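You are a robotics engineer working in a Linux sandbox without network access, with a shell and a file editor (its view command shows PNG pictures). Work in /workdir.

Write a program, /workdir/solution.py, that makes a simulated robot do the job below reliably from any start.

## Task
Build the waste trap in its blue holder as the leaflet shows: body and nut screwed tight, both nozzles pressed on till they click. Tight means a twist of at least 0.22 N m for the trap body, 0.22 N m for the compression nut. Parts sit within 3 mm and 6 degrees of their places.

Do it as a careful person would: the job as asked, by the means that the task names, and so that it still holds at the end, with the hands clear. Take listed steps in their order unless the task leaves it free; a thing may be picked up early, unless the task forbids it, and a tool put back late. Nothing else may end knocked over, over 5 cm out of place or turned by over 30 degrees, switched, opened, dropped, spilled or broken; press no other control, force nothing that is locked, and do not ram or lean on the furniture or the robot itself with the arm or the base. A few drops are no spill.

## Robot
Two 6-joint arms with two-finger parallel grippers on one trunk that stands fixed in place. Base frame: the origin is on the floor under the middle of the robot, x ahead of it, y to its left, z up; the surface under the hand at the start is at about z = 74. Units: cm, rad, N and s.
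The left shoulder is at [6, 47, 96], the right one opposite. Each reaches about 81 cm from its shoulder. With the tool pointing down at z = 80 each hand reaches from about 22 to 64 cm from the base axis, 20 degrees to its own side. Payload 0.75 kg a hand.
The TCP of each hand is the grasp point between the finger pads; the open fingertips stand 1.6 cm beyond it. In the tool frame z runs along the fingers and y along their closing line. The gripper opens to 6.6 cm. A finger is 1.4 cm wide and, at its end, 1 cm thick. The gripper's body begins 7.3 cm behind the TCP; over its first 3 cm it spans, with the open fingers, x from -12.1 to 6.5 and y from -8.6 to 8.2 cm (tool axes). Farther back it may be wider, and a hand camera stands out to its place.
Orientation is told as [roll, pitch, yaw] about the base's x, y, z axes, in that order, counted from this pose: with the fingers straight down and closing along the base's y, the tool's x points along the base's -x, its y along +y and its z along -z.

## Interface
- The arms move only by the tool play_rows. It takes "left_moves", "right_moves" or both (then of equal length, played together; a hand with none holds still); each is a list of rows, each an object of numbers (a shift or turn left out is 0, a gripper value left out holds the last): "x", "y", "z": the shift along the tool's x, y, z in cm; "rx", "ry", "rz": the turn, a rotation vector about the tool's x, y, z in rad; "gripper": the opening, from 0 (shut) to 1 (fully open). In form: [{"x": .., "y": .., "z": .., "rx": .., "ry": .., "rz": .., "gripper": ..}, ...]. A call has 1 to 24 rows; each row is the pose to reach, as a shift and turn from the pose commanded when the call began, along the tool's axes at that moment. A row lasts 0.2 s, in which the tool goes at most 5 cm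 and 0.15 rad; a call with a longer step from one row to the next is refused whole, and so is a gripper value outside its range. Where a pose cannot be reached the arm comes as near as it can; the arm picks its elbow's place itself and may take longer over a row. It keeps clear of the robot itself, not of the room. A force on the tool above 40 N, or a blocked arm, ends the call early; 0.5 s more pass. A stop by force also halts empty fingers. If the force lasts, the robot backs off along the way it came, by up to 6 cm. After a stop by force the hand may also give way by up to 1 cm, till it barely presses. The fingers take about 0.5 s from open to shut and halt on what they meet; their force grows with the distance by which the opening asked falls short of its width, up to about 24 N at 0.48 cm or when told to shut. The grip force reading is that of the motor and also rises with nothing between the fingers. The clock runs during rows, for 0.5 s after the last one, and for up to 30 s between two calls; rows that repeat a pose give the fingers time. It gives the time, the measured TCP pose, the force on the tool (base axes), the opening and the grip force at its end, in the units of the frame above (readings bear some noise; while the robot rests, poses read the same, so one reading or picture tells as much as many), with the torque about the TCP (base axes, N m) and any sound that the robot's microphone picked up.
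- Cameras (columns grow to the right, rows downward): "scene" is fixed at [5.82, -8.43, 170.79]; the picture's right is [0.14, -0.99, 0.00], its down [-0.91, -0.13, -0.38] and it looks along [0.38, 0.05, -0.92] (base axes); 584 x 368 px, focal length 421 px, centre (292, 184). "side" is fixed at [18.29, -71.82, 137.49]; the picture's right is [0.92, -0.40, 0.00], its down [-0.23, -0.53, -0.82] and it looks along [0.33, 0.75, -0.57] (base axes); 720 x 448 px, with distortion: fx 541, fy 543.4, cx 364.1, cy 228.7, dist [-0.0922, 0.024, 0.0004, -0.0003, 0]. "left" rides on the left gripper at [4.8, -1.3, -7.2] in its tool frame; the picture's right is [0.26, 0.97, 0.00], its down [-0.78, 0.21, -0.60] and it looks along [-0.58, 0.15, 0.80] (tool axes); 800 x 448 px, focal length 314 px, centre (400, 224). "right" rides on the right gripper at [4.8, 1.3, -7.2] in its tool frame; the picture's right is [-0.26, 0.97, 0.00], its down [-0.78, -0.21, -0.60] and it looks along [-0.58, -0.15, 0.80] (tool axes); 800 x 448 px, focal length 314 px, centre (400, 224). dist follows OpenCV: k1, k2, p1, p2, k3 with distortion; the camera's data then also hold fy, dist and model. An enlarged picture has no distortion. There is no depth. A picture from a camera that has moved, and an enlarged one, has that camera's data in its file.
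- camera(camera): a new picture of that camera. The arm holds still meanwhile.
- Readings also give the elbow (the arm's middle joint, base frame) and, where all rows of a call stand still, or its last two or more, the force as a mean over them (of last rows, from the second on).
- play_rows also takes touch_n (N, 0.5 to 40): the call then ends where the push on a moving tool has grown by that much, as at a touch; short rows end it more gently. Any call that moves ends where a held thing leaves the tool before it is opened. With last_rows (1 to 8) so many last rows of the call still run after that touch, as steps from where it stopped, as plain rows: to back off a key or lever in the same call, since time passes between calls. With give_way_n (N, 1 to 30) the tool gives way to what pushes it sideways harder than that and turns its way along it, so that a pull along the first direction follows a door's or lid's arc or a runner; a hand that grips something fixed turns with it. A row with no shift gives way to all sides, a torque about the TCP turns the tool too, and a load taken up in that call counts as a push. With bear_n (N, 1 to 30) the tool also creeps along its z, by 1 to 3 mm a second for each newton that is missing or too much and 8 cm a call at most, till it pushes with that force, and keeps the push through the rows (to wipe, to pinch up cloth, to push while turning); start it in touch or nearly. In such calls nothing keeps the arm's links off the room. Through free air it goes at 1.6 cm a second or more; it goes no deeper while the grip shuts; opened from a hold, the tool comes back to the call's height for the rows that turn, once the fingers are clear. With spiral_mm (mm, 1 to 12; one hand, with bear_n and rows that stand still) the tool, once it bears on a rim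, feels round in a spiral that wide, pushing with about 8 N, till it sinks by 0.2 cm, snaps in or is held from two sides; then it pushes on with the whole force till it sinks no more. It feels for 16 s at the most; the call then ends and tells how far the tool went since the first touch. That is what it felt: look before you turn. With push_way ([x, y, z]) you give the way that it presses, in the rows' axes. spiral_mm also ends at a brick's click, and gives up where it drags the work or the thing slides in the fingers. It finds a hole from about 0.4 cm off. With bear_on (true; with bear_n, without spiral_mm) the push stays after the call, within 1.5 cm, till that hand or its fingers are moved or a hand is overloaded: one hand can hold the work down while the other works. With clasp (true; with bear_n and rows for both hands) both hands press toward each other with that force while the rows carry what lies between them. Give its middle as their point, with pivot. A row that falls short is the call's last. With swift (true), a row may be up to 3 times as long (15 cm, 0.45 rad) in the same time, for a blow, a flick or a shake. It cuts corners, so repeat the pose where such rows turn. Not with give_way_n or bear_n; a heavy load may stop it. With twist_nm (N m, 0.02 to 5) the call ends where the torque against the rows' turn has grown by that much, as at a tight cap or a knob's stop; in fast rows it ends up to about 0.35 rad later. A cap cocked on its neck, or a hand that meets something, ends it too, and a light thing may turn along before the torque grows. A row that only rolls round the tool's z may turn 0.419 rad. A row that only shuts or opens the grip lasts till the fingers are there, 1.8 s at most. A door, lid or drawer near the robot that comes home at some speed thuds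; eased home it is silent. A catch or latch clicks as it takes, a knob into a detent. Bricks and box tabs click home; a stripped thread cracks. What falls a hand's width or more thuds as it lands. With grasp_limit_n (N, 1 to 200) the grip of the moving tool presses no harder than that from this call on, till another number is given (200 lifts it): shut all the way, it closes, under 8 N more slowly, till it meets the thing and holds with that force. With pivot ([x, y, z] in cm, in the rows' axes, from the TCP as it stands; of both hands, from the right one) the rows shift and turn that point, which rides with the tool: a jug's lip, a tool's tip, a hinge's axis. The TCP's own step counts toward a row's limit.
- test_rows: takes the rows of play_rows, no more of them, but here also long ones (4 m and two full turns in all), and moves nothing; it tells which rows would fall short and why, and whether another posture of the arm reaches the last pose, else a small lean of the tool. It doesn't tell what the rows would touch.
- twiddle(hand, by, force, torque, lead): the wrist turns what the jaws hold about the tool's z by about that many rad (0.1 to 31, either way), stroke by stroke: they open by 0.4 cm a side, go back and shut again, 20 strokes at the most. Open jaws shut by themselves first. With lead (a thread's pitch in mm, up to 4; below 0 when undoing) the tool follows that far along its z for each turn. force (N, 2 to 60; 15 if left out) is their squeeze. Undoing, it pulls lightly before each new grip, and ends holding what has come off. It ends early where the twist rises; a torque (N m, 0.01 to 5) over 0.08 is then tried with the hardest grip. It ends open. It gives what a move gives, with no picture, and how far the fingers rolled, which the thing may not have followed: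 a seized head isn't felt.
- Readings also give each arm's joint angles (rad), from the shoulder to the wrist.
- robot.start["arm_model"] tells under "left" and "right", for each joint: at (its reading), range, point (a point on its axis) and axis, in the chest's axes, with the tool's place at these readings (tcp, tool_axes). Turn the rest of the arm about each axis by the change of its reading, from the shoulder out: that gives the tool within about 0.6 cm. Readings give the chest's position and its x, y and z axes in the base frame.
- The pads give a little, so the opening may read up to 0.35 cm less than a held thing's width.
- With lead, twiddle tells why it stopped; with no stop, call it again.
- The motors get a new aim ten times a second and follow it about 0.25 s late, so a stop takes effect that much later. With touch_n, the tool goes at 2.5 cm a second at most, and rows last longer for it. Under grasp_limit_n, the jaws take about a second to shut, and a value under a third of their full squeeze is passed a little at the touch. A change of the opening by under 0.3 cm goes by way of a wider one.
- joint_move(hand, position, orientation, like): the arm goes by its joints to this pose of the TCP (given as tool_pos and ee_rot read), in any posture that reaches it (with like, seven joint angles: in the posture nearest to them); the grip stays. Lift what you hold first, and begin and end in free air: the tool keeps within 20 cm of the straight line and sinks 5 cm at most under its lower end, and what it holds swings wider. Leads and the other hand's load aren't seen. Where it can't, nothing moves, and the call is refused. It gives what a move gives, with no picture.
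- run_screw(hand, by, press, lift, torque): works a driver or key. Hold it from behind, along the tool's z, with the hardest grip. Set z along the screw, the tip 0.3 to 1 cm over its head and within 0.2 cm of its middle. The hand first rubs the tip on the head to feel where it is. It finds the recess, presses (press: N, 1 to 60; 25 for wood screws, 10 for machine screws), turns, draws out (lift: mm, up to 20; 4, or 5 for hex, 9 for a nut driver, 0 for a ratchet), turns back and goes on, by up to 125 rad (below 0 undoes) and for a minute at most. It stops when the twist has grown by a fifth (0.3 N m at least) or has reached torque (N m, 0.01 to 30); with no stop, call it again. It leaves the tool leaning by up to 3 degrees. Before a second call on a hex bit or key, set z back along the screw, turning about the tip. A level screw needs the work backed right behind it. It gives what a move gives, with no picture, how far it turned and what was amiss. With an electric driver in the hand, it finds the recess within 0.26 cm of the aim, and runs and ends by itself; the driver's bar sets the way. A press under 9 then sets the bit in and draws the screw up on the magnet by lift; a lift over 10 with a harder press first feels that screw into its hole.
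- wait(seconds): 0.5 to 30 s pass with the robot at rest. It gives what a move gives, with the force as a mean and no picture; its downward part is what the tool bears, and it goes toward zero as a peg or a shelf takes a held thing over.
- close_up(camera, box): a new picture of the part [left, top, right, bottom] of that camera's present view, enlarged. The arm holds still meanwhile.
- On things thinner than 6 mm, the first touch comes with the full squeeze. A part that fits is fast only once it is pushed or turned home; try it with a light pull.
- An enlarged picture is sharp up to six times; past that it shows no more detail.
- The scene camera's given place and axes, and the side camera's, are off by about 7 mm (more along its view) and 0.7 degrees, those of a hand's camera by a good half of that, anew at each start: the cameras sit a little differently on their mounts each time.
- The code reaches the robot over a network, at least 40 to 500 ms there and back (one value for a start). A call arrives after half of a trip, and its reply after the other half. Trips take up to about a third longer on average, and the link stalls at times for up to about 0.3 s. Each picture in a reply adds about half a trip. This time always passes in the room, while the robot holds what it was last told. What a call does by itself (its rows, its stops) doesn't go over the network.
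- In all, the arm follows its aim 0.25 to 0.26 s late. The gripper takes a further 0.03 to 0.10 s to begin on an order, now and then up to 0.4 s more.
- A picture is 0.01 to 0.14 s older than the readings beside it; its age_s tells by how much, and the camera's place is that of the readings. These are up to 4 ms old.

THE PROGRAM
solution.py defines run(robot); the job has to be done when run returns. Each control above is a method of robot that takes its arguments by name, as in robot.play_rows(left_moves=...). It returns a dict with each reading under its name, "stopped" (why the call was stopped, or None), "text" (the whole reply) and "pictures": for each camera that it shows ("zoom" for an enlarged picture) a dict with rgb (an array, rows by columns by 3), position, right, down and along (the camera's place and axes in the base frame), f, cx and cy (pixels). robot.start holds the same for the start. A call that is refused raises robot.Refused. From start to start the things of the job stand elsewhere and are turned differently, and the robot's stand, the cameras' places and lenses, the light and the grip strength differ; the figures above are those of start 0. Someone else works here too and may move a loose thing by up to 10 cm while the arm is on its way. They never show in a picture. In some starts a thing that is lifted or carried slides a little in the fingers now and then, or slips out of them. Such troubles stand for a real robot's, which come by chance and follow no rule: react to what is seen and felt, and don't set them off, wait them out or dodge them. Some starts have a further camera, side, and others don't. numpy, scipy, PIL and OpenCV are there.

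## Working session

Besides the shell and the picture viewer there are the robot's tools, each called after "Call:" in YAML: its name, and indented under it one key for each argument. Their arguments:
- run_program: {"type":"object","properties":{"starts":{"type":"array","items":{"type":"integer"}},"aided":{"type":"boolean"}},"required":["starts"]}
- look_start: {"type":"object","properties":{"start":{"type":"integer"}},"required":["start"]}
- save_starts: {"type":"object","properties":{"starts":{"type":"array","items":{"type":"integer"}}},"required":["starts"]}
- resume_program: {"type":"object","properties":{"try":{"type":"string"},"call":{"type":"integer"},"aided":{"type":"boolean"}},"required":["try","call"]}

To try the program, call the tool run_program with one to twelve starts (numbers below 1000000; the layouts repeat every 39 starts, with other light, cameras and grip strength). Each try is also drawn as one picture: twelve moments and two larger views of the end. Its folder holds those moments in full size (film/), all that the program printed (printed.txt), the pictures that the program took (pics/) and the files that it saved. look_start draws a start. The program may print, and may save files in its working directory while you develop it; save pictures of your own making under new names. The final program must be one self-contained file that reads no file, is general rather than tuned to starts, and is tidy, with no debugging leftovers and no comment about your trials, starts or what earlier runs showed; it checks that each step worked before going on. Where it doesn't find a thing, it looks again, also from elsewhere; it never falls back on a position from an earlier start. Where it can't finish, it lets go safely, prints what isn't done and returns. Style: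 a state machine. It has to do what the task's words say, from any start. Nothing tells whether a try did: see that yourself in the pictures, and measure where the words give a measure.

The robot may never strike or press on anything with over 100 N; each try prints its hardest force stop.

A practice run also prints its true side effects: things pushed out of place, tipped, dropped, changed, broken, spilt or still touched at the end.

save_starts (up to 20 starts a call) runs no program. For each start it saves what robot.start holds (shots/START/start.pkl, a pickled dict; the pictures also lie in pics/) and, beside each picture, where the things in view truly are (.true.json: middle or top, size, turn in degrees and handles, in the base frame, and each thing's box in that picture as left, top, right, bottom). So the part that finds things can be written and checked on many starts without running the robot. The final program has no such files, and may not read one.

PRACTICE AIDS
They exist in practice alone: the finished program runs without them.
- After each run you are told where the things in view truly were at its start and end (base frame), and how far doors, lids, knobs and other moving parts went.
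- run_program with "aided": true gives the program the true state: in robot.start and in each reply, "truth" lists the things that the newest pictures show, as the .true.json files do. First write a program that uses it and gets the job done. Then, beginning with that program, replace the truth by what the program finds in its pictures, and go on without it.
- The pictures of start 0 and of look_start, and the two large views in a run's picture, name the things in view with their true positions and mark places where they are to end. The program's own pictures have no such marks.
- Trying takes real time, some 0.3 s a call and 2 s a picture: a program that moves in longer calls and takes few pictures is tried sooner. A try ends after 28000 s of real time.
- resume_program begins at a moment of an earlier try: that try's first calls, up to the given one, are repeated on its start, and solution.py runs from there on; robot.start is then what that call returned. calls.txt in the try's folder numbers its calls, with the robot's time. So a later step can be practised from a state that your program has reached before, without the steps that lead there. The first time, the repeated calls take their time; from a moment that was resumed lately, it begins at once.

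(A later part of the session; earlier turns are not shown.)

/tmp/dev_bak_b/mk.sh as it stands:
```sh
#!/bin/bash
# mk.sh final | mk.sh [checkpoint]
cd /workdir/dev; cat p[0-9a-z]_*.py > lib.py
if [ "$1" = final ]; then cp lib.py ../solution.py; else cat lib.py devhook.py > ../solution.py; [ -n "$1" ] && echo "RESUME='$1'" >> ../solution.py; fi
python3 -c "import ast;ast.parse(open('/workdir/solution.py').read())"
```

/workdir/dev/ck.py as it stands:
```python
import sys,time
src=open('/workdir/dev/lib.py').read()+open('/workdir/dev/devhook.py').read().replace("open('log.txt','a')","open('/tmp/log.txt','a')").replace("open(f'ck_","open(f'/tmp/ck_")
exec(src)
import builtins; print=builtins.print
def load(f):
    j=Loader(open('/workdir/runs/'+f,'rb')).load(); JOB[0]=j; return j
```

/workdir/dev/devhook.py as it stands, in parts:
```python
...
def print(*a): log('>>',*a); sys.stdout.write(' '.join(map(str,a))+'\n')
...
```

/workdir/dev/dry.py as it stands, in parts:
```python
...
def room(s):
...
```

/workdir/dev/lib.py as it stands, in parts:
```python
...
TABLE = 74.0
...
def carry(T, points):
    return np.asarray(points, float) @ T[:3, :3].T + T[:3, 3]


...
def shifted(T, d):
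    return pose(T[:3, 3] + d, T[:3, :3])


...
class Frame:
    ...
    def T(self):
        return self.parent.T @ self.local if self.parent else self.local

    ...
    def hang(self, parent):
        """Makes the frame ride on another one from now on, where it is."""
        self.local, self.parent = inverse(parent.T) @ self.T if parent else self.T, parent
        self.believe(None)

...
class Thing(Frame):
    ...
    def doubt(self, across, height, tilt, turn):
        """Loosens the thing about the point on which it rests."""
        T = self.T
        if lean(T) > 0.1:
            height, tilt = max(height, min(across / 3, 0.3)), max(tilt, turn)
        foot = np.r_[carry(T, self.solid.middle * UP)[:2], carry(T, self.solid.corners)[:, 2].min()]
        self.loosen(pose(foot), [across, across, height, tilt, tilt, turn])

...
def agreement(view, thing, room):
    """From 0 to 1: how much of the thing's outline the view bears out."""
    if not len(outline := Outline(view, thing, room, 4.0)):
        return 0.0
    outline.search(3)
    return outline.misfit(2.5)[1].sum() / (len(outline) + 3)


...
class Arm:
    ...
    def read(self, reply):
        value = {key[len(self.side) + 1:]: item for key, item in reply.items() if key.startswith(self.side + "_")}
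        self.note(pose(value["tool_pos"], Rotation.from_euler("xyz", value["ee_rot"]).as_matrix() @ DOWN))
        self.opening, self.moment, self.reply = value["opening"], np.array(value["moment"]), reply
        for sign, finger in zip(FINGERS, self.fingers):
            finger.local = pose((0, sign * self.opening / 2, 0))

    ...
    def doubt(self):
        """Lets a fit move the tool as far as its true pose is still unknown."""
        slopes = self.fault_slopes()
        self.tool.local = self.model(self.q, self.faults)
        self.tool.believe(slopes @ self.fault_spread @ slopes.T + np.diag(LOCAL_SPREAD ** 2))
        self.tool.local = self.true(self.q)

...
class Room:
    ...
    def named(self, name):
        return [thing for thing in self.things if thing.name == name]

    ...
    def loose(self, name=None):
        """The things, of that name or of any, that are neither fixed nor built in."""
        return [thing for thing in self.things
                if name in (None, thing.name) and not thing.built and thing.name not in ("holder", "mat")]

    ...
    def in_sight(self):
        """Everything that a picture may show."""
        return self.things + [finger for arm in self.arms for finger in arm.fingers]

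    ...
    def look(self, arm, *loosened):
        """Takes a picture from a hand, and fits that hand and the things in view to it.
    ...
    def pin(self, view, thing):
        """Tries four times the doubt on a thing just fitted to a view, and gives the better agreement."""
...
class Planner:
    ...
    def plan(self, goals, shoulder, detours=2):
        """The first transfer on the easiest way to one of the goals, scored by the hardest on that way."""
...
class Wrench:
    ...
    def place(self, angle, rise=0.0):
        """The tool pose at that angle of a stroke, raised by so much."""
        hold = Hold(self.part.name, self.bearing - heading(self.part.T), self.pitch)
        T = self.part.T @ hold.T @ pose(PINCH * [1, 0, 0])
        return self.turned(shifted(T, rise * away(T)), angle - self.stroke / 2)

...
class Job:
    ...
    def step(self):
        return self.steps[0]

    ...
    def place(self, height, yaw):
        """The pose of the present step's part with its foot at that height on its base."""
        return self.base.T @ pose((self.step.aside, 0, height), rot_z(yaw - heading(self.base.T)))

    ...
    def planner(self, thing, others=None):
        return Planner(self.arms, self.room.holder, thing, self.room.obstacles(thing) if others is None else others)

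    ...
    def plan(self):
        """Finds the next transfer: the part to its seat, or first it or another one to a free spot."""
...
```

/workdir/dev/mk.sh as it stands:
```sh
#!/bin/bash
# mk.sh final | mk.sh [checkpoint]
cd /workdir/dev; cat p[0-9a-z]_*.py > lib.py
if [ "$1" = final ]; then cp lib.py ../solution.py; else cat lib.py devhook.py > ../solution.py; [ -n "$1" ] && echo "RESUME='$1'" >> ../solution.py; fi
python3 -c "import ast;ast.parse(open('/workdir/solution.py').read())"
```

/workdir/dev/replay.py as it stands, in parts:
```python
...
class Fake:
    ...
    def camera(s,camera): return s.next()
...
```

```bash
cd /workdir/dev; cat > t2.py <<'E'
exec(open('/workdir/dev/ck.py').read())
j=load('042_start326/ck_176_noway.pkl')
c=j.room.loose('cone')[0]; T0=c.T
print('sunk',TABLE-carry(c.T,c.solid.corners)[:,2].min(), j.arms[1].camera.T[:3,3])
ray=c.middle-j.arms[1].camera.T[:3,3]
for dz in (0,.1,.2,.3):
    c.local=shifted(T0,ray*dz/ray[2]); t=time.time()
    p=j.planner(c); s,a,h=p.picks[0]; print(dz,c.middle,round(s,2),a.side,np.degrees([h.yaw,h.pitch]).round(),h.wide,h.cost)
    try: j.plan(); w=j.way; print('   plan',w.thing.name,w.detour,round(w.score,2),np.degrees([w.hold.yaw,w.hold.pitch]).round(),w.hold.wide,f'{time.time()-t:.0f}s')
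    except Trouble as e: print('   ',e)
E
OMP_NUM_THREADS=1 python3 t2.py; grep -h -A12 'choose.*cone' /workdir/runs/0[23]*_start{14,53,92,131,170,209,248,287}/log.txt 2>/dev/null | grep -E 'plan|pin cone|grip' | head -20
```

```text
sunk 0.1652316512244596 [ 57.96 -18.76  84.11]
0 [ 65.4  -10.62  74.79] -3.97 right [345.  36.] 4.99 1.195
   plan cone False -4.39 [345.  36.] 4.99 7s
0.1 [ 65.32 -10.7   74.89] -2.26 right [345.  36.] 4.99 1.195
   plan cone False -2.68 [345.  36.] 4.99 8s
0.2 [ 65.24 -10.79  74.99] -1.38 right [27. 23.] 4.99 0.9650000000000001
   plan cone False -1.88 [345.  38.] 4.99 7s
0.3 [ 65.16 -10.88  75.09] -1.09 right [-11.  30.] 5.890000000000001 0.73
   plan cone False -1.58 [345.  38.] 5.890000000000001 6s
  plan right score -1.52 pitch 38 detour False from [ 65.43 -11.34  75.22] lean 0 cone to [46.47 11.02 87.27] lean 1 cpu 3.6
  ? pin cone 0.26 -> 0.64 moved [ 0.09  0.27 -0.18] lean 4->18
  plan right score -1.83 pitch 38 detour False from [ 65.49 -11.15  75.02] lean 18 cone to [46.47 11.02 87.27] lean 1 cpu 1.6
  . pin cone 0.64
  . pin cone 0.61
  . grip 4.12 of 4.29 [-0.02  0.01 -0.09]
  . pin cone 0.58
  . pin cone 0.60
  plan right score -1.50 pitch 38 detour False from [ 65.73 -11.59  75.23] lean 0 cone to [46.85 10.97 87.26] lean 1 cpu 2.7
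  ? pin cone 0.25 -> 0.59 moved [ 0.12  0.3  -0.13] lean 3->18
  plan right score -2.08 pitch 36 detour False from [ 65.74 -11.32  75.07] lean 18 cone to [46.85 10.97 87.26] lean 1 cpu 1.6
  . pin cone 0.64
  . pin cone 0.50
  . grip 4.17 of 4.29 [-0.07  0.02 -0.  ]
  . pin cone 0.52
  . pin cone 0.59
```

```bash
cd /workdir/dev; ls ../runs/042_start333/*.pkl | head -3; ls ../runs/040_start333/pics | grep -E '^(3[89]|4[0-5])[0-9]_(left|right).png' | tr '\n' ' '; cat > t4.py <<'E'
exec(open('/workdir/dev/ck.py').read())
import json,glob,os; os.chdir('/tmp')
def picture(g):
    p=json.load(open(g[:-3]+'json')); p['rgb']=cv2.imread(g)[:,:,::-1].copy(); return p
for n in sys.argv[1:]:
    j=load(glob.glob('/workdir/runs/042_start333/ck_01*_choose.pkl')[0].split('runs/')[1])
    while j.step.name!='nozzle':
        p=j.room.loose(j.step.name)[0]; p.local=j.place(j.step.seat,-np.pi/2); p.hang(j.base); p.built=True; j.steps.pop(0)
    f=glob.glob(f'/workdir/runs/040_start333/pics/{n}_*.png')[0]; arm=j.arms['right' in f]
    class R:
        n=0
        def camera(s,camera): return {'pictures':{camera:picture(f)}}
    arm.robot=j.room.robot=R(); arm.opening=6.6
    base=j.base; base.doubt(.03,.01,.004,.05); b=j.room.named('bottom')[0]; b.doubt(.1,.01,.006,.05)
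    v=j.room.look(arm,b,base); print(n,round(agreement(v,base,j.room.in_sight()),2),round(j.room.pin(v,base),2))
E
OMP_NUM_THREADS=1 python3 t4.py 400 420
```

```text
../runs/042_start333/ck_011_choose.pkl
../runs/042_start333/ck_058_noway.pkl
../runs/042_start333/ck_068_noway.pkl
387_right.png 389_right.png 391_right.png 396_right.png 398_right.png 400_right.png 420_right.png 422_right.png 424_right.png 428_right.png 430_right.png 432_right.png 453_right.png 455_right.png 400 0.55 0.55
420 0.07 0.07
```

```bash
sleep 560; cat /tmp/a.txt /tmp/b.txt | wc -l
```

```text
22
```

```bash
while pgrep -f dry.py >/dev/null; do sleep 5; done; cut -c1-230 /tmp/after.txt
```

```text
0  botr11 catl11 seal20 bodl20[44s] conl20 nutr-11 pip~r-100(-2.9) pipr-72(-1.5) valr20h75 noz>r6(-2.4)[11s] valr-49h-45(-1.7) nozr20h60 nozl40h-60(-1.9) wasr11
1  botl11 catl6 seal6 bodl0 (lean) conl40 nutr6 pipr20 valr20h75 valr11h60 nozr20h60 nozr6h60 wasl6
2  botr29 catl29 seal29 con>r6 pip>r0(-1.7) bodr20[10s] conr29 nutr29 pipr0 vall20h-60 valr29h60 nozr6h60 nozr6h60 wasr6
3  botr11 catr20 seal29 bodr29[11s] conr40(-1.5) nutr0 pipr6 vall20h-60 valr40h60 nozr6h60 nozr6h60 wasr6
4  botl11 catr6 seal6 bodl0[10s] conl25 nutl-11 pipr11 valr20h75 valr52h135(-1.5) nozr20h60 nozl29h-60(-1.6) wasl6
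5  botl11 catl6 seal6 noz>l6[9s] bodl0 pip>r6(-2.3) conr29 nutr29 pipr11 valr20h76 valr29h61 nozl6h-59 nozr6h61 wasr11
6  botl11 catl6 seal6 was>l6[10s] bodl0 (lean) conl40 nutr20 pipr40(-1.8) vall29h-60 valr20h60 nozl20h-60 nozr20h60 wasl6
7  botl11 catl6 seal6 was>l29 bodl0 conl11 nutl11 pip>r29(-2.1) pipl11 vall29h-60 vall40h-90 nozl6h-60 nozr40h60 wasl6
8  botl11 catl11 seal20 con>l11 was>r6[13s] bodl11[11s] conl20 nutr11 pipr20 valr11h60 vall29h-75 nozl20h-60 nozr6h60 wasr6
9  botl11 catl6 seal6 con>l20 (lean) bodl0[14s] conl6 nutr29 pipr29 vall20h-60 valr11h60 nozl6h-60 nozl29h-60 wasl-31(-1.7)
10  botl11 catl6 seal6 was>l20[8s] bodl0 conl20 nutl0 pipr40(-1.9) vall40h-60 val>l52(-1.8) vall11h-60 nozr40h75 nozr20h60 wasl6
11  botl11 catl11 seal15(-1.8) bodl11[16s] conl29 nutl20 pip~r-95(-2.9) pip~r123(-2.2) pipl-66(-1.5) valr20h74 valr-11h119 nozr20h59 nozr6h59 wasr11
12  botl11 catl6 seal6 bodl0[8s] (lean) conl50(-1.7) nutl6 pipr29 vall11h-60 valr20h60 nozl20h-60 nozr40h60(-1.6) wasr48(-2.5)
13  botl11 catl6 seal6 bodl0[12s] conl20 nutl0 pipl29 vall11h-60 vall29h-60 nozl11h-60 noz>r20 nozl6h-60 wasl6
14  botr40 catl6 seal11 bodl0[11s] (lean) conr36(-2.9) nutl29 pipl29 vall11h-60 vall20h-75 nozl6h-60 nozr40h60 wasl6
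15  botl11 catr6 seal6 was>l6 bodl0 conl6 nutr6 pip~r-97(-2.7)[14s] pipr-72(-2.0) valr20h76 valr11h61 nozr20h61 nozr6h61 wasl6
16  botl11 catl6 seal15(-2.5) con>l6 bodl6[9s] conl6 nutr29 pipr20 vall11h-61 valr11h59 nozl20h-61 nozl20h-61 wasl11
17  botl11 catl11 seal20 bodl11[9s] conl20 nutr0 pipl40(-2.1) valr11h60 valr20h75 nozr6h60 nozr29h60 wasl20
18  botl11 catl6 seal6 nut>l0[9s] was>l6[10s] bodl0[9s] conl6 nutl0 pipl20 valr11h60 valr29h75 nozr11h60 nozl-11h-60 wasl6
19  botr11 catl6 seal20 bodl11[15s] conr11 nutr6 pipr20 valr11h59 vall11h-61 nozr6h59 nozl40h-61 (lean) wasr16
20  botr11 catl20 seal20 val>r11 bodr0 conr40 nutr29 pip~r100(-2.1) pipl-54 valr11h61 valr11h61 nozr6h61 nozr6h61 wasr20
21  botl11 catl11 seal20 bodl11 conl11 nutr0 pipr11 valr11h60 valr29h75 nozr6h60 nozr20h60 (lean) wasr63(-2.1)[42s]
22  botl11 catl6 seal6 bodl0[11s] conl29 nutr29 pipl6 vall11h-59 vall-11h61 nozl6h-59 nozr20h61 wasr29
23  botl11 catl6 seal6 con>l0 noz>l6[8s] bodl0[11s] conl6 nutl0 pip~r100(-2.2) pipr-66 vall11h-61 vall6h-61 nozl6h-61 nozr20h59 wasl6
24  botl11 catl6 seal6 val>r20[10s] noz>l6[14s] bodl11[14s] conr20 nutr0 pipr0 valr11h60 vall20h-60 nozr6h60 nozl6h-60 wasr-11
25  botl11 catl6 seal6 pip>l0 bodl0 conl6 nutr11 pipl0 valr29h75 valr11h60 nozl20h-60 nozr11h60 wasl6
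26  botl11 catl6 seal6 con>r25(-2.5) was>l6[11s] bodl0[9s] conl6 nutr20 pipr29 vall20h-60 valr11h60 nozl-11h-120 nozr20h60 wasl6
27  botl11 catl6 seal11 con>l6 was>l6[9s] bodl0 conl6 nutl0 pipr52(-2.4) vall40h-60 valr40h59 nozl11h-60 nozr40h59 wasl6
28  botl11 catl6 seal6 was>l29[26s] bodl0[20s] conr31 nutl6 pipr29 valr40h90 valr20h60 nozl6h-60 nozr20h60 wasl6
29  botl11 catl11 seal20 bodl11[15s] conr27 nutr20 pipr29 vall20h-59 valr11h61 nozr40h76 noz>r57(-2.3) nozr11h61 wasl20
30  botl11 catl11 seal20 noz>r52(-2.3)[12s] was>l6[13s] bodl11[9s] conr20 nutr20 pipr-72(-1.6) valr40h90 valr54h112(-1.6) nozl11h-60 nozr11h60 wasl20
31  botl11 catl6 seal6 was>l6[9s] bodl0 conl20 nutl0 pipl40(-1.9) vall11h-60 vall20h-75 nozl6h-60 nozr40h60 wasl6
32  botr11 catl20 seal20 nut>r6 bodl20 conr29 nutr0 pipr0 valr11h60 valr11h60 nozr6h60 nozr-11h60 wasr11
33  botr11 catl20 seal20 nut>r6 pip>r0(-1.7) val>r11 bodr20 conr40(-1.6) nutr-11 pipr0 valr11h60 valr11h60 nozr6h60 nozr6h60 wasr6
34  botl11 catl11 seal11 bodl11 conl20 nutl20 pipl40(-2.0) vall20h-60 valr11h60 nozr40h75 nozr20h60 wasl20
35  botl11 catl6 seal6 pip>l6 bodl0 conl40 nutr29 pipl6 valr20h60 vall40h-60 nozl11h-60 noz>r6 nozl11h-60 wasl6
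36  botl11 catl6 seal6 was>l6[8s] bodl0 conl25 nutr20 pipr40(-1.9) valr40h89 valr20h59 nozl20h-61 nozr20h59 wasl6
```

```bash
cd /workdir/dev; bash mk.sh
```

```text
(no output)
```

Call:
run_program:
  starts: [326,333,334,335,336,337,338,339,340,341,342,343]
  aided: true

```text
start 326: the program ran to its end; ended at 1101 s after 481 calls; force stops 0; side effects: none; picture: runs/043_start326/film.png
truly, at the start (base frame, cm): trap bottom middle [51.1, -5.0, 76.8], turned -46.0 degrees; crumb catcher middle [61.5, 42.4, 76.5], turned 79.0 degrees; large seal middle [63.3, 23.7, 75.8], turned -90.0 degrees; cone washer middle [65.6, -11.0, 75.0], turned 36.0 degrees; inlet pipe middle [57.1, 3.5, 79.7], turned 6.0 degrees; check valve middle [36.6, 17.0, 75.4], turned 41.0 degrees; check valve middle [37.7, 13.2, 75.4], turned 122.0 degrees; inlet washer middle [41.9, 28.2, 74.6], turned -160.0 degrees; trap body middle [52.4, 35.9, 77.9], turned 104.0 degrees; compression nut middle [40.4, -11.9, 75.1], turned -79.0 degrees; hose nozzle middle [55.3, -15.7, 76.2], turned 14.0 degrees; hose nozzle middle [37.0, 3.1, 76.2], turned 145.0 degrees; cloth rail middle [44.9, -27.7, 74.7], turned -90.0 degrees; white jet middle [38.7, 44.4, 74.6], turned -90.0 degrees; parts board middle [63.3, 8.7, 75.5], turned -90.0 degrees
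truly, at the end (base frame, cm): trap bottom middle [46.5, 11.0, 78.0], turned 30.0 degrees; crumb catcher middle [46.4, 11.0, 79.8], turned 32.0 degrees; large seal middle [46.6, 11.0, 79.5], turned -120.0 degrees; cone washer middle [46.5, 11.0, 87.6], turned 111.0 degrees; inlet pipe middle [46.5, 11.0, 89.5], turned 90.0 degrees; check valve middle [46.5, 15.8, 93.1], turned 55.0 degrees; check valve middle [46.5, 6.2, 93.1], turned 113.0 degrees; inlet washer middle [46.6, 11.0, 95.1], turned -177.0 degrees; trap body middle [46.5, 9.5, 83.6], turned -90.0 degrees; compression nut middle [46.5, 11.0, 87.3], turned 108.0 degrees; hose nozzle middle [46.4, 6.1, 94.6], turned 115.0 degrees; hose nozzle middle [46.5, 15.8, 94.5], turned 101.0 degrees; white jet middle [38.7, 44.4, 74.6], turned -90.0 degrees; white jet middle [38.7, 49.1, 74.6], turned -90.0 degrees; orange jet middle [38.7, 53.8, 74.8], turned -90.0 degrees; orange jet middle [38.7, 58.5, 74.8], turned -90.0 degrees
The trap is built.

start 333: the program ran to its end; ended at 1181 s after 486 calls; force stops 0; side effects: none; picture: runs/043_start333/film.png
truly, at the start (base frame, cm): trap bottom middle [32.4, 3.4, 76.8], turned -13.0 degrees; crumb catcher middle [48.1, 9.1, 76.5], turned -108.0 degrees; large seal middle [58.5, 11.0, 75.8], turned -90.0 degrees; cone washer middle [33.1, 11.9, 74.4], turned -113.0 degrees; inlet pipe middle [51.7, -4.4, 79.7], turned -95.0 degrees; check valve middle [67.4, -18.5, 75.4], turned -13.0 degrees; check valve middle [31.9, -11.6, 75.4], turned -167.0 degrees; inlet washer middle [63.1, -4.5, 75.0], turned -174.0 degrees; trap body middle [46.4, 21.6, 77.9], turned 79.0 degrees; compression nut middle [37.6, -19.7, 75.1], turned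 5.0 degrees; hose nozzle middle [45.3, -22.8, 76.2], turned -61.0 degrees; hose nozzle middle [66.0, -24.8, 76.2], turned 39.0 degrees; cloth rail middle [39.9, -42.7, 74.7], turned -90.0 degrees; parts board middle [58.5, -4.0, 75.5], turned -90.0 degrees; white jet middle [33.7, 29.4, 74.6], turned -90.0 degrees; hub nut middle [40.0, 30.0, 74.9], turned -90.0 degrees
truly, at the end (base frame, cm): trap bottom middle [41.5, -4.0, 78.0], turned -30.0 degrees; crumb catcher middle [41.6, -3.9, 79.8], turned -123.0 degrees; large seal middle [41.5, -4.0, 79.5], turned -106.0 degrees; cone washer middle [41.5, -3.9, 87.6], turned -126.0 degrees; inlet pipe middle [41.5, -3.9, 89.5], turned -89.0 degrees; check valve middle [41.6, -8.7, 93.1], turned 40.0 degrees; check valve middle [41.4, 0.9, 93.1], turned -91.0 degrees; inlet washer middle [41.5, -3.9, 95.1], turned 53.0 degrees; trap body middle [41.5, -5.5, 83.6], turned -89.0 degrees; compression nut middle [41.5, -4.0, 87.3], turned -166.0 degrees; hose nozzle middle [41.4, 0.8, 94.6], turned -32.0 degrees; hose nozzle middle [41.6, -8.7, 94.5], turned 84.0 degrees; orange jet middle [33.7, 43.5, 74.8], turned -90.0 degrees; orange jet middle [33.7, 38.8, 74.8], turned -90.0 degrees; white jet middle [33.7, 34.1, 74.6], turned -90.0 degrees; drain valve middle [40.0, 42.0, 75.1], turned -90.0 degrees
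Setback: there is no way to grip the washer
Setback: the washer doesn't go in
The trap is built.

start 334: the program ran to its end; ended at 1199 s after 519 calls; force stops 0; side effects: none; picture: runs/043_start334/film.png
truly, at the start (base frame, cm): trap bottom middle [28.8, 6.6, 76.8], turned -74.0 degrees; crumb catcher middle [43.7, 20.6, 76.5], turned -111.0 degrees; large seal middle [53.5, 26.0, 75.8], turned -90.0 degrees; cone washer middle [59.0, 6.9, 74.6], turned -54.0 degrees; inlet pipe middle [33.9, -5.0, 79.7], turned 95.0 degrees; check valve middle [47.0, 10.2, 75.4], turned 64.0 degrees; check valve middle [27.8, -0.8, 75.4], turned -10.0 degrees; inlet washer middle [46.4, -2.0, 74.6], turned 63.0 degrees; trap body middle [38.5, 34.4, 77.9], turned 89.0 degrees; compression nut middle [50.8, -13.0, 75.1], turned -108.0 degrees; hose nozzle middle [27.2, 25.2, 76.2], turned 73.0 degrees; hose nozzle middle [26.4, -13.3, 76.2], turned 167.0 degrees; parts board middle [53.5, 11.0, 75.5], turned -90.0 degrees; cloth rail middle [34.9, -27.7, 74.7], turned -90.0 degrees; caddy frame middle [50.5, -31.0, 77.0], turned -93.0 degrees; white jet middle [28.7, 44.4, 74.6], turned -90.0 degrees
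truly, at the end (base frame, cm): trap bottom middle [36.5, 11.0, 78.0], turned -30.0 degrees; crumb catcher middle [36.5, 11.1, 79.8], turned -129.0 degrees; large seal middle [36.6, 11.1, 79.5], turned -121.0 degrees; cone washer middle [36.5, 11.1, 87.6], turned -70.0 degrees; inlet pipe middle [36.5, 11.0, 89.5], turned 90.0 degrees; check valve middle [36.5, 6.2, 93.1], turned -9.0 degrees; check valve middle [36.5, 15.8, 93.1], turned 106.0 degrees; inlet washer middle [36.5, 11.0, 95.1], turned 92.0 degrees; trap body middle [36.5, 9.5, 83.6], turned -89.0 degrees; compression nut middle [36.5, 11.0, 87.3], turned 64.0 degrees; hose nozzle middle [36.5, 15.8, 94.5], turned 15.0 degrees; hose nozzle middle [36.5, 6.2, 94.5], turned 91.0 degrees; white jet middle [28.7, 44.4, 74.6], turned -90.0 degrees; white jet middle [28.7, 49.1, 74.6], turned -90.0 degrees; orange jet middle [28.7, 53.8, 74.8], turned -90.0 degrees; drip dish middle [33.5, -50.5, 75.8], turned -90.0 degrees
Setback: the valve doesn't go in
Setback: the valve doesn't go in
The trap is built.

start 335: the program ran to its end; ended at 1179 s after 514 calls; force stops 0; side effects: none; picture: runs/043_start335/film.png
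truly, at the start (base frame, cm): trap bottom middle [57.1, 36.9, 76.8], turned -67.0 degrees; crumb catcher middle [28.6, 22.6, 76.5], turned 35.0 degrees; large seal middle [53.6, 26.2, 75.8], turned -90.0 degrees; cone washer middle [44.0, 6.6, 74.4], turned 173.0 degrees; inlet pipe middle [61.7, -3.2, 78.6], turned 80.0 degrees; check valve middle [26.1, 16.0, 75.4], turned -100.0 degrees; check valve middle [45.8, 0.4, 75.4], turned -44.0 degrees; inlet washer middle [47.4, 17.4, 74.6], turned 164.0 degrees; trap body middle [42.0, 30.7, 77.9], turned -162.0 degrees; compression nut middle [34.9, -4.4, 75.1], turned -148.0 degrees; hose nozzle middle [27.2, 10.3, 76.2], turned 12.0 degrees; hose nozzle middle [53.0, -16.5, 76.2], turned 174.0 degrees; cloth rail middle [34.9, -27.7, 74.7], turned -90.0 degrees; hub nut middle [35.0, 45.0, 74.9], turned -90.0 degrees; bearing washer middle [43.0, 45.8, 75.7], turned -90.0 degrees; white jet middle [28.7, 44.4, 74.6], turned -90.0 degrees
truly, at the end (base frame, cm): trap bottom middle [36.5, 11.0, 78.0], turned -90.0 degrees; crumb catcher middle [36.4, 11.0, 79.8], turned 30.0 degrees; large seal middle [36.5, 11.0, 79.5], turned -150.0 degrees; cone washer middle [36.5, 11.0, 87.6], turned 126.0 degrees; inlet pipe middle [36.5, 11.0, 89.5], turned 90.0 degrees; check valve middle [36.4, 6.2, 93.1], turned 19.0 degrees; check valve middle [36.4, 15.8, 93.1], turned -29.0 degrees; inlet washer middle [36.5, 11.0, 95.1], turned 138.0 degrees; trap body middle [36.4, 9.5, 83.6], turned -92.0 degrees; compression nut middle [36.5, 11.0, 87.3], turned 41.0 degrees; hose nozzle middle [36.5, 15.8, 94.5], turned -51.0 degrees; hose nozzle middle [36.4, 6.2, 94.5], turned -118.0 degrees; white jet middle [28.7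, 44.4, 74.6], turned -90.0 degrees; white jet middle [28.7, 49.1, 74.6], turned -90.0 degrees; orange jet middle [28.7, 53.8, 74.8], turned -90.0 degrees; drip dish middle [33.5, -50.5, 75.8], turned -90.0 degrees
The trap is built.

start 336: the program ran to its end; ended at 1213 s after 494 calls; force stops 0; side effects: none; picture: runs/043_start336/film.png
truly, at the start (base frame, cm): trap bottom middle [34.3, 22.4, 76.8], turned -135.0 degrees; crumb catcher middle [46.2, 20.0, 76.5], turned -99.0 degrees; large seal middle [53.5, 11.0, 75.8], turned -90.0 degrees; cone washer middle [50.9, -0.8, 75.2], turned 149.0 degrees; inlet pipe middle [37.5, -22.0, 79.7], turned -119.0 degrees; check valve middle [45.5, 5.0, 75.4], turned -116.0 degrees; check valve middle [35.2, -11.1, 75.4], turned 131.0 degrees; inlet washer middle [45.9, -9.4, 74.6], turned -79.0 degrees; trap body middle [36.4, 9.9, 77.9], turned 13.0 degrees; compression nut middle [48.4, -28.5, 75.1], turned 24.0 degrees; hose nozzle middle [27.0, -3.4, 76.2], turned -140.0 degrees; hose nozzle middle [27.1, -13.0, 76.2], turned -120.0 degrees; hub nut middle [35.0, 30.0, 74.9], turned -90.0 degrees; white jet middle [28.7, 29.4, 74.6], turned -90.0 degrees; bearing washer middle [43.0, 30.8, 75.7], turned -90.0 degrees; white jet middle [28.7, 34.1, 74.6], turned -90.0 degrees
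truly, at the end (base frame, cm): trap bottom middle [36.5, -4.0, 78.0], turned -151.0 degrees; large seal middle [36.5, -3.9, 79.5], turned -106.0 degrees; cone washer middle [36.5, -4.0, 87.6], turned 163.0 degrees; inlet pipe middle [36.5, -4.0, 89.5], turned -90.0 degrees; check valve middle [36.5, -8.7, 93.1], turned -111.0 degrees; check valve middle [36.4, 0.9, 93.1], turned -52.0 degrees; inlet washer middle [36.5, -4.0, 95.1], turned -110.0 degrees; trap body middle [36.5, -5.5, 83.6], turned -90.0 degrees; compression nut middle [36.5, -4.0, 87.3], turned -132.0 degrees; hose nozzle middle [36.4, 0.8, 94.6], turned -65.0 degrees; hose nozzle middle [36.5, -8.7, 94.5], turned 130.0 degrees; orange jet middle [28.7, 43.5, 74.8], turned -90.0 degrees; orange jet middle [28.7, 38.8, 74.8], turned -90.0 degrees; drain valve middle [35.0, 42.0, 75.1], turned -90.0 degrees; white jet middle [28.7, 34.1, 74.6], turned -90.0 degrees; pump cover middle [35.0, 36.3, 74.8], turned -90.0 degrees
The trap is built.

start 337: the program ran to its end; ended at 1069 s after 463 calls; force stops 0; side effects: none; picture: runs/043_start337/film.png
truly, at the start (base frame, cm): trap bottom middle [29.1, 8.2, 76.8], turned 175.0 degrees; crumb catcher middle [36.7, 18.2, 76.5], turned -92.0 degrees; large seal middle [55.2, 26.7, 75.8], turned -86.0 degrees; cone washer middle [58.9, 19.5, 75.2], turned 13.0 degrees; inlet pipe middle [45.1, 7.1, 79.7], turned -141.0 degrees; check valve middle [45.2, -19.3, 75.4], turned -104.0 degrees; check valve middle [57.5, -15.8, 75.4], turned 141.0 degrees; inlet washer middle [44.0, 29.1, 74.6], turned -14.0 degrees; trap body middle [33.1, 26.2, 77.9], turned 1.0 degrees; compression nut middle [35.2, -14.2, 75.1],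 turned 143.0 degrees; hose nozzle middle [31.6, -4.0, 76.2], turned 58.0 degrees; hose nozzle middle [47.2, -4.0, 76.2], turned 126.0 degrees; cloth rail middle [34.9, -32.7, 74.7], turned -90.0 degrees; bearing washer middle [43.0, 40.8, 75.7], turned -90.0 degrees; caddy frame middle [50.5, -36.0, 77.0], turned -93.0 degrees; hub nut middle [35.0, 40.0, 74.9], turned -90.0 degrees
truly, at the end (base frame, cm): trap bottom middle [36.5, 6.0, 78.0], turned 150.0 degrees; crumb catcher middle [36.6, 6.0, 79.8], turned -108.0 degrees; large seal middle [36.5, 6.0, 79.5], turned -132.0 degrees; cone washer middle [36.6, 6.0, 87.6], turned -5.0 degrees; inlet pipe middle [36.6, 6.0, 89.5], turned -90.0 degrees; check valve middle [36.6, 1.2, 93.1], turned -72.0 degrees; check valve middle [36.6, 10.8, 93.1], turned 174.0 degrees; inlet washer middle [36.6, 6.0, 95.1], turned -45.0 degrees; trap body middle [36.6, 4.5, 83.6], turned -89.0 degrees; compression nut middle [36.5, 6.0, 87.3], turned -44.0 degrees; hose nozzle middle [36.6, 10.7, 94.5], turned 1.0 degrees; hose nozzle middle [36.6, 1.2, 94.6], turned 127.0 degrees; white jet middle [28.7, 44.1, 74.6], turned -90.0 degrees; orange jet middle [28.7, 48.8, 74.8], turned -90.0 degrees; white jet middle [28.7, 39.4, 74.6], turned -90.0 degrees; orange jet middle [28.7, 53.5, 74.8], turned -90.0 degrees
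The trap is built.

start 338: the program ran to its end; ended at 1095 s after 465 calls; force stops 0; side effects: none; picture: runs/043_start338/film.png
truly, at the start (base frame, cm): trap bottom middle [31.7, 2.8, 76.8], turned -38.0 degrees; crumb catcher middle [52.1, 33.1, 76.5], turned 0.0 degrees; large seal middle [58.5, 21.0, 75.8], turned -90.0 degrees; cone washer middle [52.3, 0.9, 74.4], turned -134.0 degrees; inlet pipe middle [54.6, -17.9, 79.7], turned 1.0 degrees; check valve middle [35.7, -6.5, 75.4], turned -35.0 degrees; check valve middle [32.5, -13.1, 75.4], turned -15.0 degrees; inlet washer middle [37.7, 17.1, 74.6], turned -134.0 degrees; trap body middle [43.0, 26.1, 77.9], turned -90.0 degrees; compression nut middle [47.2, -10.1, 75.1], turned -114.0 degrees; hose nozzle middle [47.3, 15.0, 76.2], turned 159.0 degrees; hose nozzle middle [39.1, -12.7, 76.2], turned -62.0 degrees; cloth rail middle [39.9, -32.7, 74.7], turned -90.0 degrees; parts board middle [58.5, 6.0, 75.5], turned -90.0 degrees; white jet middle [33.7, 39.4, 74.6], turned -90.0 degrees; hub nut middle [40.0, 40.0, 74.9], turned -90.0 degrees
truly, at the end (base frame, cm): trap bottom middle [41.5, 6.0, 78.0], turned -30.0 degrees; crumb catcher middle [41.5, 6.2, 79.8], turned -31.0 degrees; large seal middle [41.5, 6.1, 79.5], turned -92.0 degrees; cone washer middle [41.6, 6.1, 87.6], turned -67.0 degrees; inlet pipe middle [41.5, 6.1, 89.5], turned 89.0 degrees; check valve middle [41.6, 10.9, 93.1], turned -75.0 degrees; check valve middle [41.5, 1.3, 93.1], turned -28.0 degrees; inlet washer middle [41.5, 6.1, 95.1], turned 179.0 degrees; trap body middle [41.5, 4.5, 83.6], turned -90.0 degrees; compression nut middle [41.5, 6.0, 87.3], turned 118.0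 degrees; hose nozzle middle [41.6, 10.8, 94.5], turned 14.0 degrees; hose nozzle middle [41.4, 1.3, 94.5], turned -48.0 degrees; white jet middle [33.7, 44.1, 74.6], turned -90.0 degrees; orange jet middle [33.7, 48.8, 74.8], turned -90.0 degrees; white jet middle [33.7, 39.4, 74.6], turned -90.0 degrees; orange jet middle [33.7, 53.5, 74.8], turned -90.0 degrees
The trap is built.

start 339: the program ran to its end; ended at 1263 s after 506 calls; force stops 0; side effects: none; picture: runs/043_start339/film.png
truly, at the start (base frame, cm): trap bottom middle [37.1, 13.6, 76.8], turned 155.0 degrees; crumb catcher middle [40.5, 33.3, 76.5], turned 48.0 degrees; large seal middle [63.5, 26.0, 75.8], turned -90.0 degrees; cone washer middle [54.5, 20.6, 74.4], turned 71.0 degrees; inlet pipe middle [62.6, -12.7, 79.7], turned 105.0 degrees; check valve middle [47.5, -0.7, 75.4], turned 134.0 degrees; check valve middle [45.9, -10.0, 75.4], turned -74.0 degrees; inlet washer middle [55.3, 10.9, 74.6], turned -179.0 degrees; trap body middle [52.7, 30.6, 77.9], turned -104.0 degrees; compression nut middle [36.6, -1.5, 75.1], turned -147.0 degrees; hose nozzle middle [43.2, 22.4, 76.2], turned 110.0 degrees; hose nozzle middle [50.8, -5.5, 76.2], turned -14.0 degrees; white jet middle [38.7, 44.4, 74.6], turned -90.0 degrees; hub nut middle [45.0, 45.0, 74.9], turned -90.0 degrees; bearing washer middle [53.0, 45.8, 75.7], turned -90.0 degrees; white jet middle [38.7, 49.1, 74.6], turned -90.0 degrees
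truly, at the end (base frame, cm): trap bottom middle [46.5, 11.0, 78.0], turned 150.0 degrees; crumb catcher middle [46.7, 11.1, 79.8], turned 16.0 degrees; large seal middle [46.6, 11.0, 79.5], turned -121.0 degrees; cone washer middle [46.6, 11.0, 87.5], turned 83.0 degrees; inlet pipe middle [46.6, 11.0, 89.5], turned 90.0 degrees; check valve middle [46.6, 6.1, 93.1], turned -179.0 degrees; check valve middle [46.5, 15.8, 93.1], turned -86.0 degrees; inlet washer middle [46.6, 11.0, 95.1], turned 150.0 degrees; trap body middle [46.6, 9.4, 83.6], turned -90.0 degrees; compression nut middle [46.5, 11.0, 87.3], turned 39.0 degrees; hose nozzle middle [46.5, 15.7, 94.5], turned 174.0 degrees; hose nozzle middle [46.5, 6.0, 94.6], turned 47.0 degrees; white jet middle [38.7, 44.4, 74.6], turned -90.0 degrees; white jet middle [38.7, 49.1, 74.6], turned -90.0 degrees; orange jet middle [38.7, 53.8, 74.8], turned -90.0 degrees; orange jet middle [38.7, 58.5, 74.8], turned -90.0 degrees
The trap is built.

start 340: the program ran to its end; ended at 1036 s after 459 calls; force stops 0; side effects: none; picture: runs/043_start340/film.png
truly, at the start (base frame, cm): trap bottom middle [41.8, 18.5, 76.8], turned -134.0 degrees; crumb catcher middle [35.0, 28.6, 76.5], turned -14.0 degrees; large seal middle [60.8, 21.3, 75.8], turned -92.0 degrees; cone washer middle [56.5, -2.8, 75.2], turned 115.0 degrees; inlet pipe middle [62.7, -16.1, 79.7], turned -130.0 degrees; check valve middle [50.2, -19.3, 75.4], turned 139.0 degrees; check valve middle [36.1, -19.1, 75.4], turned 62.0 degrees; inlet washer middle [48.8, -4.5, 74.6], turned -163.0 degrees; trap body middle [47.4, 29.6, 77.9], turned -107.0 degrees; compression nut middle [31.9, -8.5, 75.1], turned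 141.0 degrees; hose nozzle middle [30.9, 5.8, 76.2], turned -42.0 degrees; hose nozzle middle [44.2, -11.1, 76.2], turned -2.0 degrees; cloth rail middle [39.9, -32.7, 74.7], turned -90.0 degrees; caddy frame middle [55.5, -36.0, 77.0], turned -93.0 degrees; white jet middle [33.7, 39.4, 74.6], turned -90.0 degrees; hub nut middle [40.0, 40.0, 74.9], turned -90.0 degrees
truly, at the end (base frame, cm): trap bottom middle [41.5, 6.0, 78.0], turned -150.0 degrees; crumb catcher middle [41.5, 6.1, 79.8], turned -29.0 degrees; large seal middle [41.4, 6.0, 79.5], turned -138.0 degrees; cone washer middle [41.5, 6.1, 87.5], turned 152.0 degrees; inlet pipe middle [41.5, 6.1, 89.5], turned -91.0 degrees; check valve middle [41.4, 1.3, 93.1], turned 166.0 degrees; check valve middle [41.6, 10.8, 93.1], turned -11.0 degrees; inlet washer middle [41.5, 6.1, 95.1], turned -178.0 degrees; trap body middle [41.4, 4.5, 83.6], turned -92.0 degrees; compression nut middle [41.5, 6.0, 87.3], turned -41.0 degrees; hose nozzle middle [41.6, 10.7, 94.6], turned -32.0 degrees; hose nozzle middle [41.4, 1.3, 94.5], turned -5.0 degrees; white jet middle [33.7, 44.1, 74.6], turned -90.0 degrees; white jet middle [33.7, 39.4, 74.6], turned -90.0 degrees; pump cover middle [40.0, 46.3, 74.8], turned -90.0 degrees; hub nut middle [40.0, 40.0, 74.9], turned -90.0 degrees
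The trap is built.

start 341: the program ran to its end; ended at 1324 s after 549 calls; force stops 0; side effects: none; picture: runs/043_start341/film.png
truly, at the start (base frame, cm): trap bottom middle [40.0, 12.7, 76.8], turned 166.0 degrees; crumb catcher middle [51.6, 27.8, 76.5], turned -175.0 degrees; large seal middle [63.9, 17.0, 75.8], turned -90.0 degrees; cone washer middle [50.5, -12.8, 74.4], turned 146.0 degrees; inlet pipe middle [58.8, -18.4, 79.7], turned 102.0 degrees; check valve middle [43.9, -23.1, 75.4], turned -165.0 degrees; check valve middle [36.9, 2.9, 75.4], turned 127.0 degrees; inlet washer middle [52.8, 21.5, 74.6], turned -158.0 degrees; trap body middle [52.9, 12.1, 77.9], turned -145.0 degrees; compression nut middle [39.7, -10.5, 75.1], turned -95.0 degrees; hose nozzle middle [54.6, -1.5, 76.2], turned -116.0 degrees; hose nozzle middle [43.7, -17.3, 76.2], turned 11.0 degrees; cloth rail middle [44.9, -37.7, 74.7], turned -90.0 degrees; white jet middle [38.7, 34.4, 74.6], turned -90.0 degrees; hub nut middle [45.0, 35.0, 74.9], turned -90.0 degrees; white jet middle [38.7, 39.1, 74.6], turned -90.0 degrees
truly, at the end (base frame, cm): trap bottom middle [46.5, 1.0, 78.0], turned 150.0 degrees; crumb catcher middle [46.5, 1.0, 79.8], turned 167.0 degrees; large seal middle [46.5, 0.9, 79.5], turned -77.0 degrees; cone washer middle [46.5, 1.0, 87.5], turned 157.0 degrees; inlet pipe middle [46.6, 1.0, 89.5], turned 91.0 degrees; check valve middle [46.7, -3.7, 93.1], turned -132.0 degrees; check valve middle [46.4, 5.8, 93.1], turned 133.0 degrees; inlet washer middle [46.5, 1.1, 95.1], turned -157.0 degrees; trap body middle [46.5, -0.5, 83.6], turned -91.0 degrees; compression nut middle [46.5, 1.0, 87.3], turned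 107.0 degrees; hose nozzle middle [46.6, -3.7, 94.5], turned 107.0 degrees; hose nozzle middle [46.4, 5.8, 94.6], turned -46.0 degrees; orange jet middle [38.7, 43.8, 74.8], turned -90.0 degrees; orange jet middle [38.7, 48.5, 74.8], turned -90.0 degrees; white jet middle [38.7, 39.1, 74.6], turned -90.0 degrees; white jet middle [38.7, 34.4, 74.6], turned -90.0 degrees
The trap is built.

start 342: the program ran to its end; ended at 1457 s after 597 calls; force stops 0; side effects: none; picture: runs/043_start342/film.png
truly, at the start (base frame, cm): trap bottom middle [62.9, 27.3, 76.8], turned -97.0 degrees; crumb catcher middle [43.1, 28.8, 76.5], turned 4.0 degrees; large seal middle [63.5, 16.0, 75.8], turned -90.0 degrees; cone washer middle [52.4, -14.0, 74.4], turned -137.0 degrees; inlet pipe middle [56.9, -20.4, 75.9], turned 3.0 degrees; check valve middle [37.4, -23.1, 75.4], turned 106.0 degrees; check valve middle [47.6, -6.7, 75.4], turned -29.0 degrees; inlet washer middle [44.5, 14.2, 74.6], turned 56.0 degrees; trap body middle [54.9, 10.2, 77.9], turned 86.0 degrees; compression nut middle [38.6, -10.6, 75.1], turned -147.0 degrees; hose nozzle middle [37.9, -18.2, 76.2], turned 157.0 degrees; hose nozzle middle [56.2, 0.9, 76.2], turned 162.0 degrees; cloth rail middle [44.9, -37.7, 74.7], turned -90.0 degrees; white jet middle [38.7, 34.4, 74.6], turned -90.0 degrees
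truly, at the end (base frame, cm): trap bottom middle [46.5, 1.0, 78.0], turned -149.0 degrees; crumb catcher middle [46.5, 1.2, 79.8], turned -10.0 degrees; large seal middle [46.5, 1.1, 79.5], turned -106.0 degrees; cone washer middle [46.5, 1.0, 87.5], turned -65.0 degrees; inlet pipe middle [46.5, 1.0, 89.5], turned 89.0 degrees; check valve middle [46.6, 5.8, 93.1], turned 35.0 degrees; check valve middle [46.5, -3.8, 93.1], turned -74.0 degrees; inlet washer middle [46.5, 1.0, 95.1], turned 85.0 degrees; trap body middle [46.5, -0.5, 83.6], turned -91.0 degrees; compression nut middle [46.5, 1.0, 87.3], turned -6.0 degrees; hose nozzle middle [46.4, -3.8, 94.5], turned -162.0 degrees; hose nozzle middle [46.6, 5.8, 94.5], turned 129.0 degrees; orange jet middle [38.7, 43.8, 74.8], turned -90.0 degrees; orange jet middle [38.7, 48.5, 74.8], turned -90.0 degrees; white jet middle [38.7, 39.1, 74.6], turned -90.0 degrees; white jet middle [38.7, 34.4, 74.6], turned -90.0 degrees
The trap is built.

start 343: the program ran to its end; ended at 1028 s after 467 calls; force stops 0; side effects: none; picture: runs/043_start343/film.png
truly, at the start (base frame, cm): trap bottom middle [48.8, 8.4, 76.8], turned -29.0 degrees; crumb catcher middle [31.9, 23.7, 76.5], turned -165.0 degrees; large seal middle [58.5, 31.0, 75.8], turned -90.0 degrees; cone washer middle [48.7, -0.5, 74.4], turned -32.0 degrees; inlet pipe middle [60.8, 1.5, 80.5], turned 2.0 degrees; check valve middle [34.2, -2.6, 75.4], turned -164.0 degrees; check valve middle [34.0, -11.8, 75.4], turned 23.0 degrees; inlet washer middle [41.9, 26.5, 74.6], turned -130.0 degrees; trap body middle [43.3, 38.2, 77.9], turned 139.0 degrees; compression nut middle [34.1, 3.7, 75.1], turned 16.0 degrees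; hose nozzle middle [60.7, -9.4, 76.2], turned 86.0 degrees; hose nozzle middle [41.5, 0.0, 76.2], turned -58.0 degrees; cloth rail middle [39.9, -22.7, 74.7], turned -90.0 degrees; caddy frame middle [55.5, -26.0, 77.0], turned -93.0 degrees; drip dish middle [38.5, -45.5, 75.8], turned -90.0 degrees
truly, at the end (base frame, cm): trap bottom middle [41.5, 16.0, 78.0], turned -32.0 degrees; crumb catcher middle [41.5, 16.0, 79.8], turned -167.0 degrees; large seal middle [41.5, 16.0, 79.5], turned -122.0 degrees; cone washer middle [41.5, 16.0, 87.6], turned -59.0 degrees; inlet pipe middle [41.5, 16.0, 89.5], turned -91.0 degrees; check valve middle [41.4, 11.2, 93.1], turned -152.0 degrees; check valve middle [41.6, 20.7, 93.1], turned 30.0 degrees; inlet washer middle [41.5, 15.9, 95.1], turned -146.0 degrees; trap body middle [41.5, 14.4, 83.6], turned -91.0 degrees; compression nut middle [41.5, 16.0, 87.3], turned -142.0 degrees; hose nozzle middle [41.6, 20.7, 94.6], turned -167.0 degrees; hose nozzle middle [41.4, 11.2, 94.6], turned -63.0 degrees; white jet middle [33.7, 49.4, 74.6], turned -90.0 degrees; white jet middle [33.7, 54.1, 74.6], turned -90.0 degrees; drip dish middle [38.5, -45.5, 75.8], turned -90.0 degrees; soap bottle middle [36.0, -63.0, 79.5], turned -90.0 degrees
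The trap is built.
```

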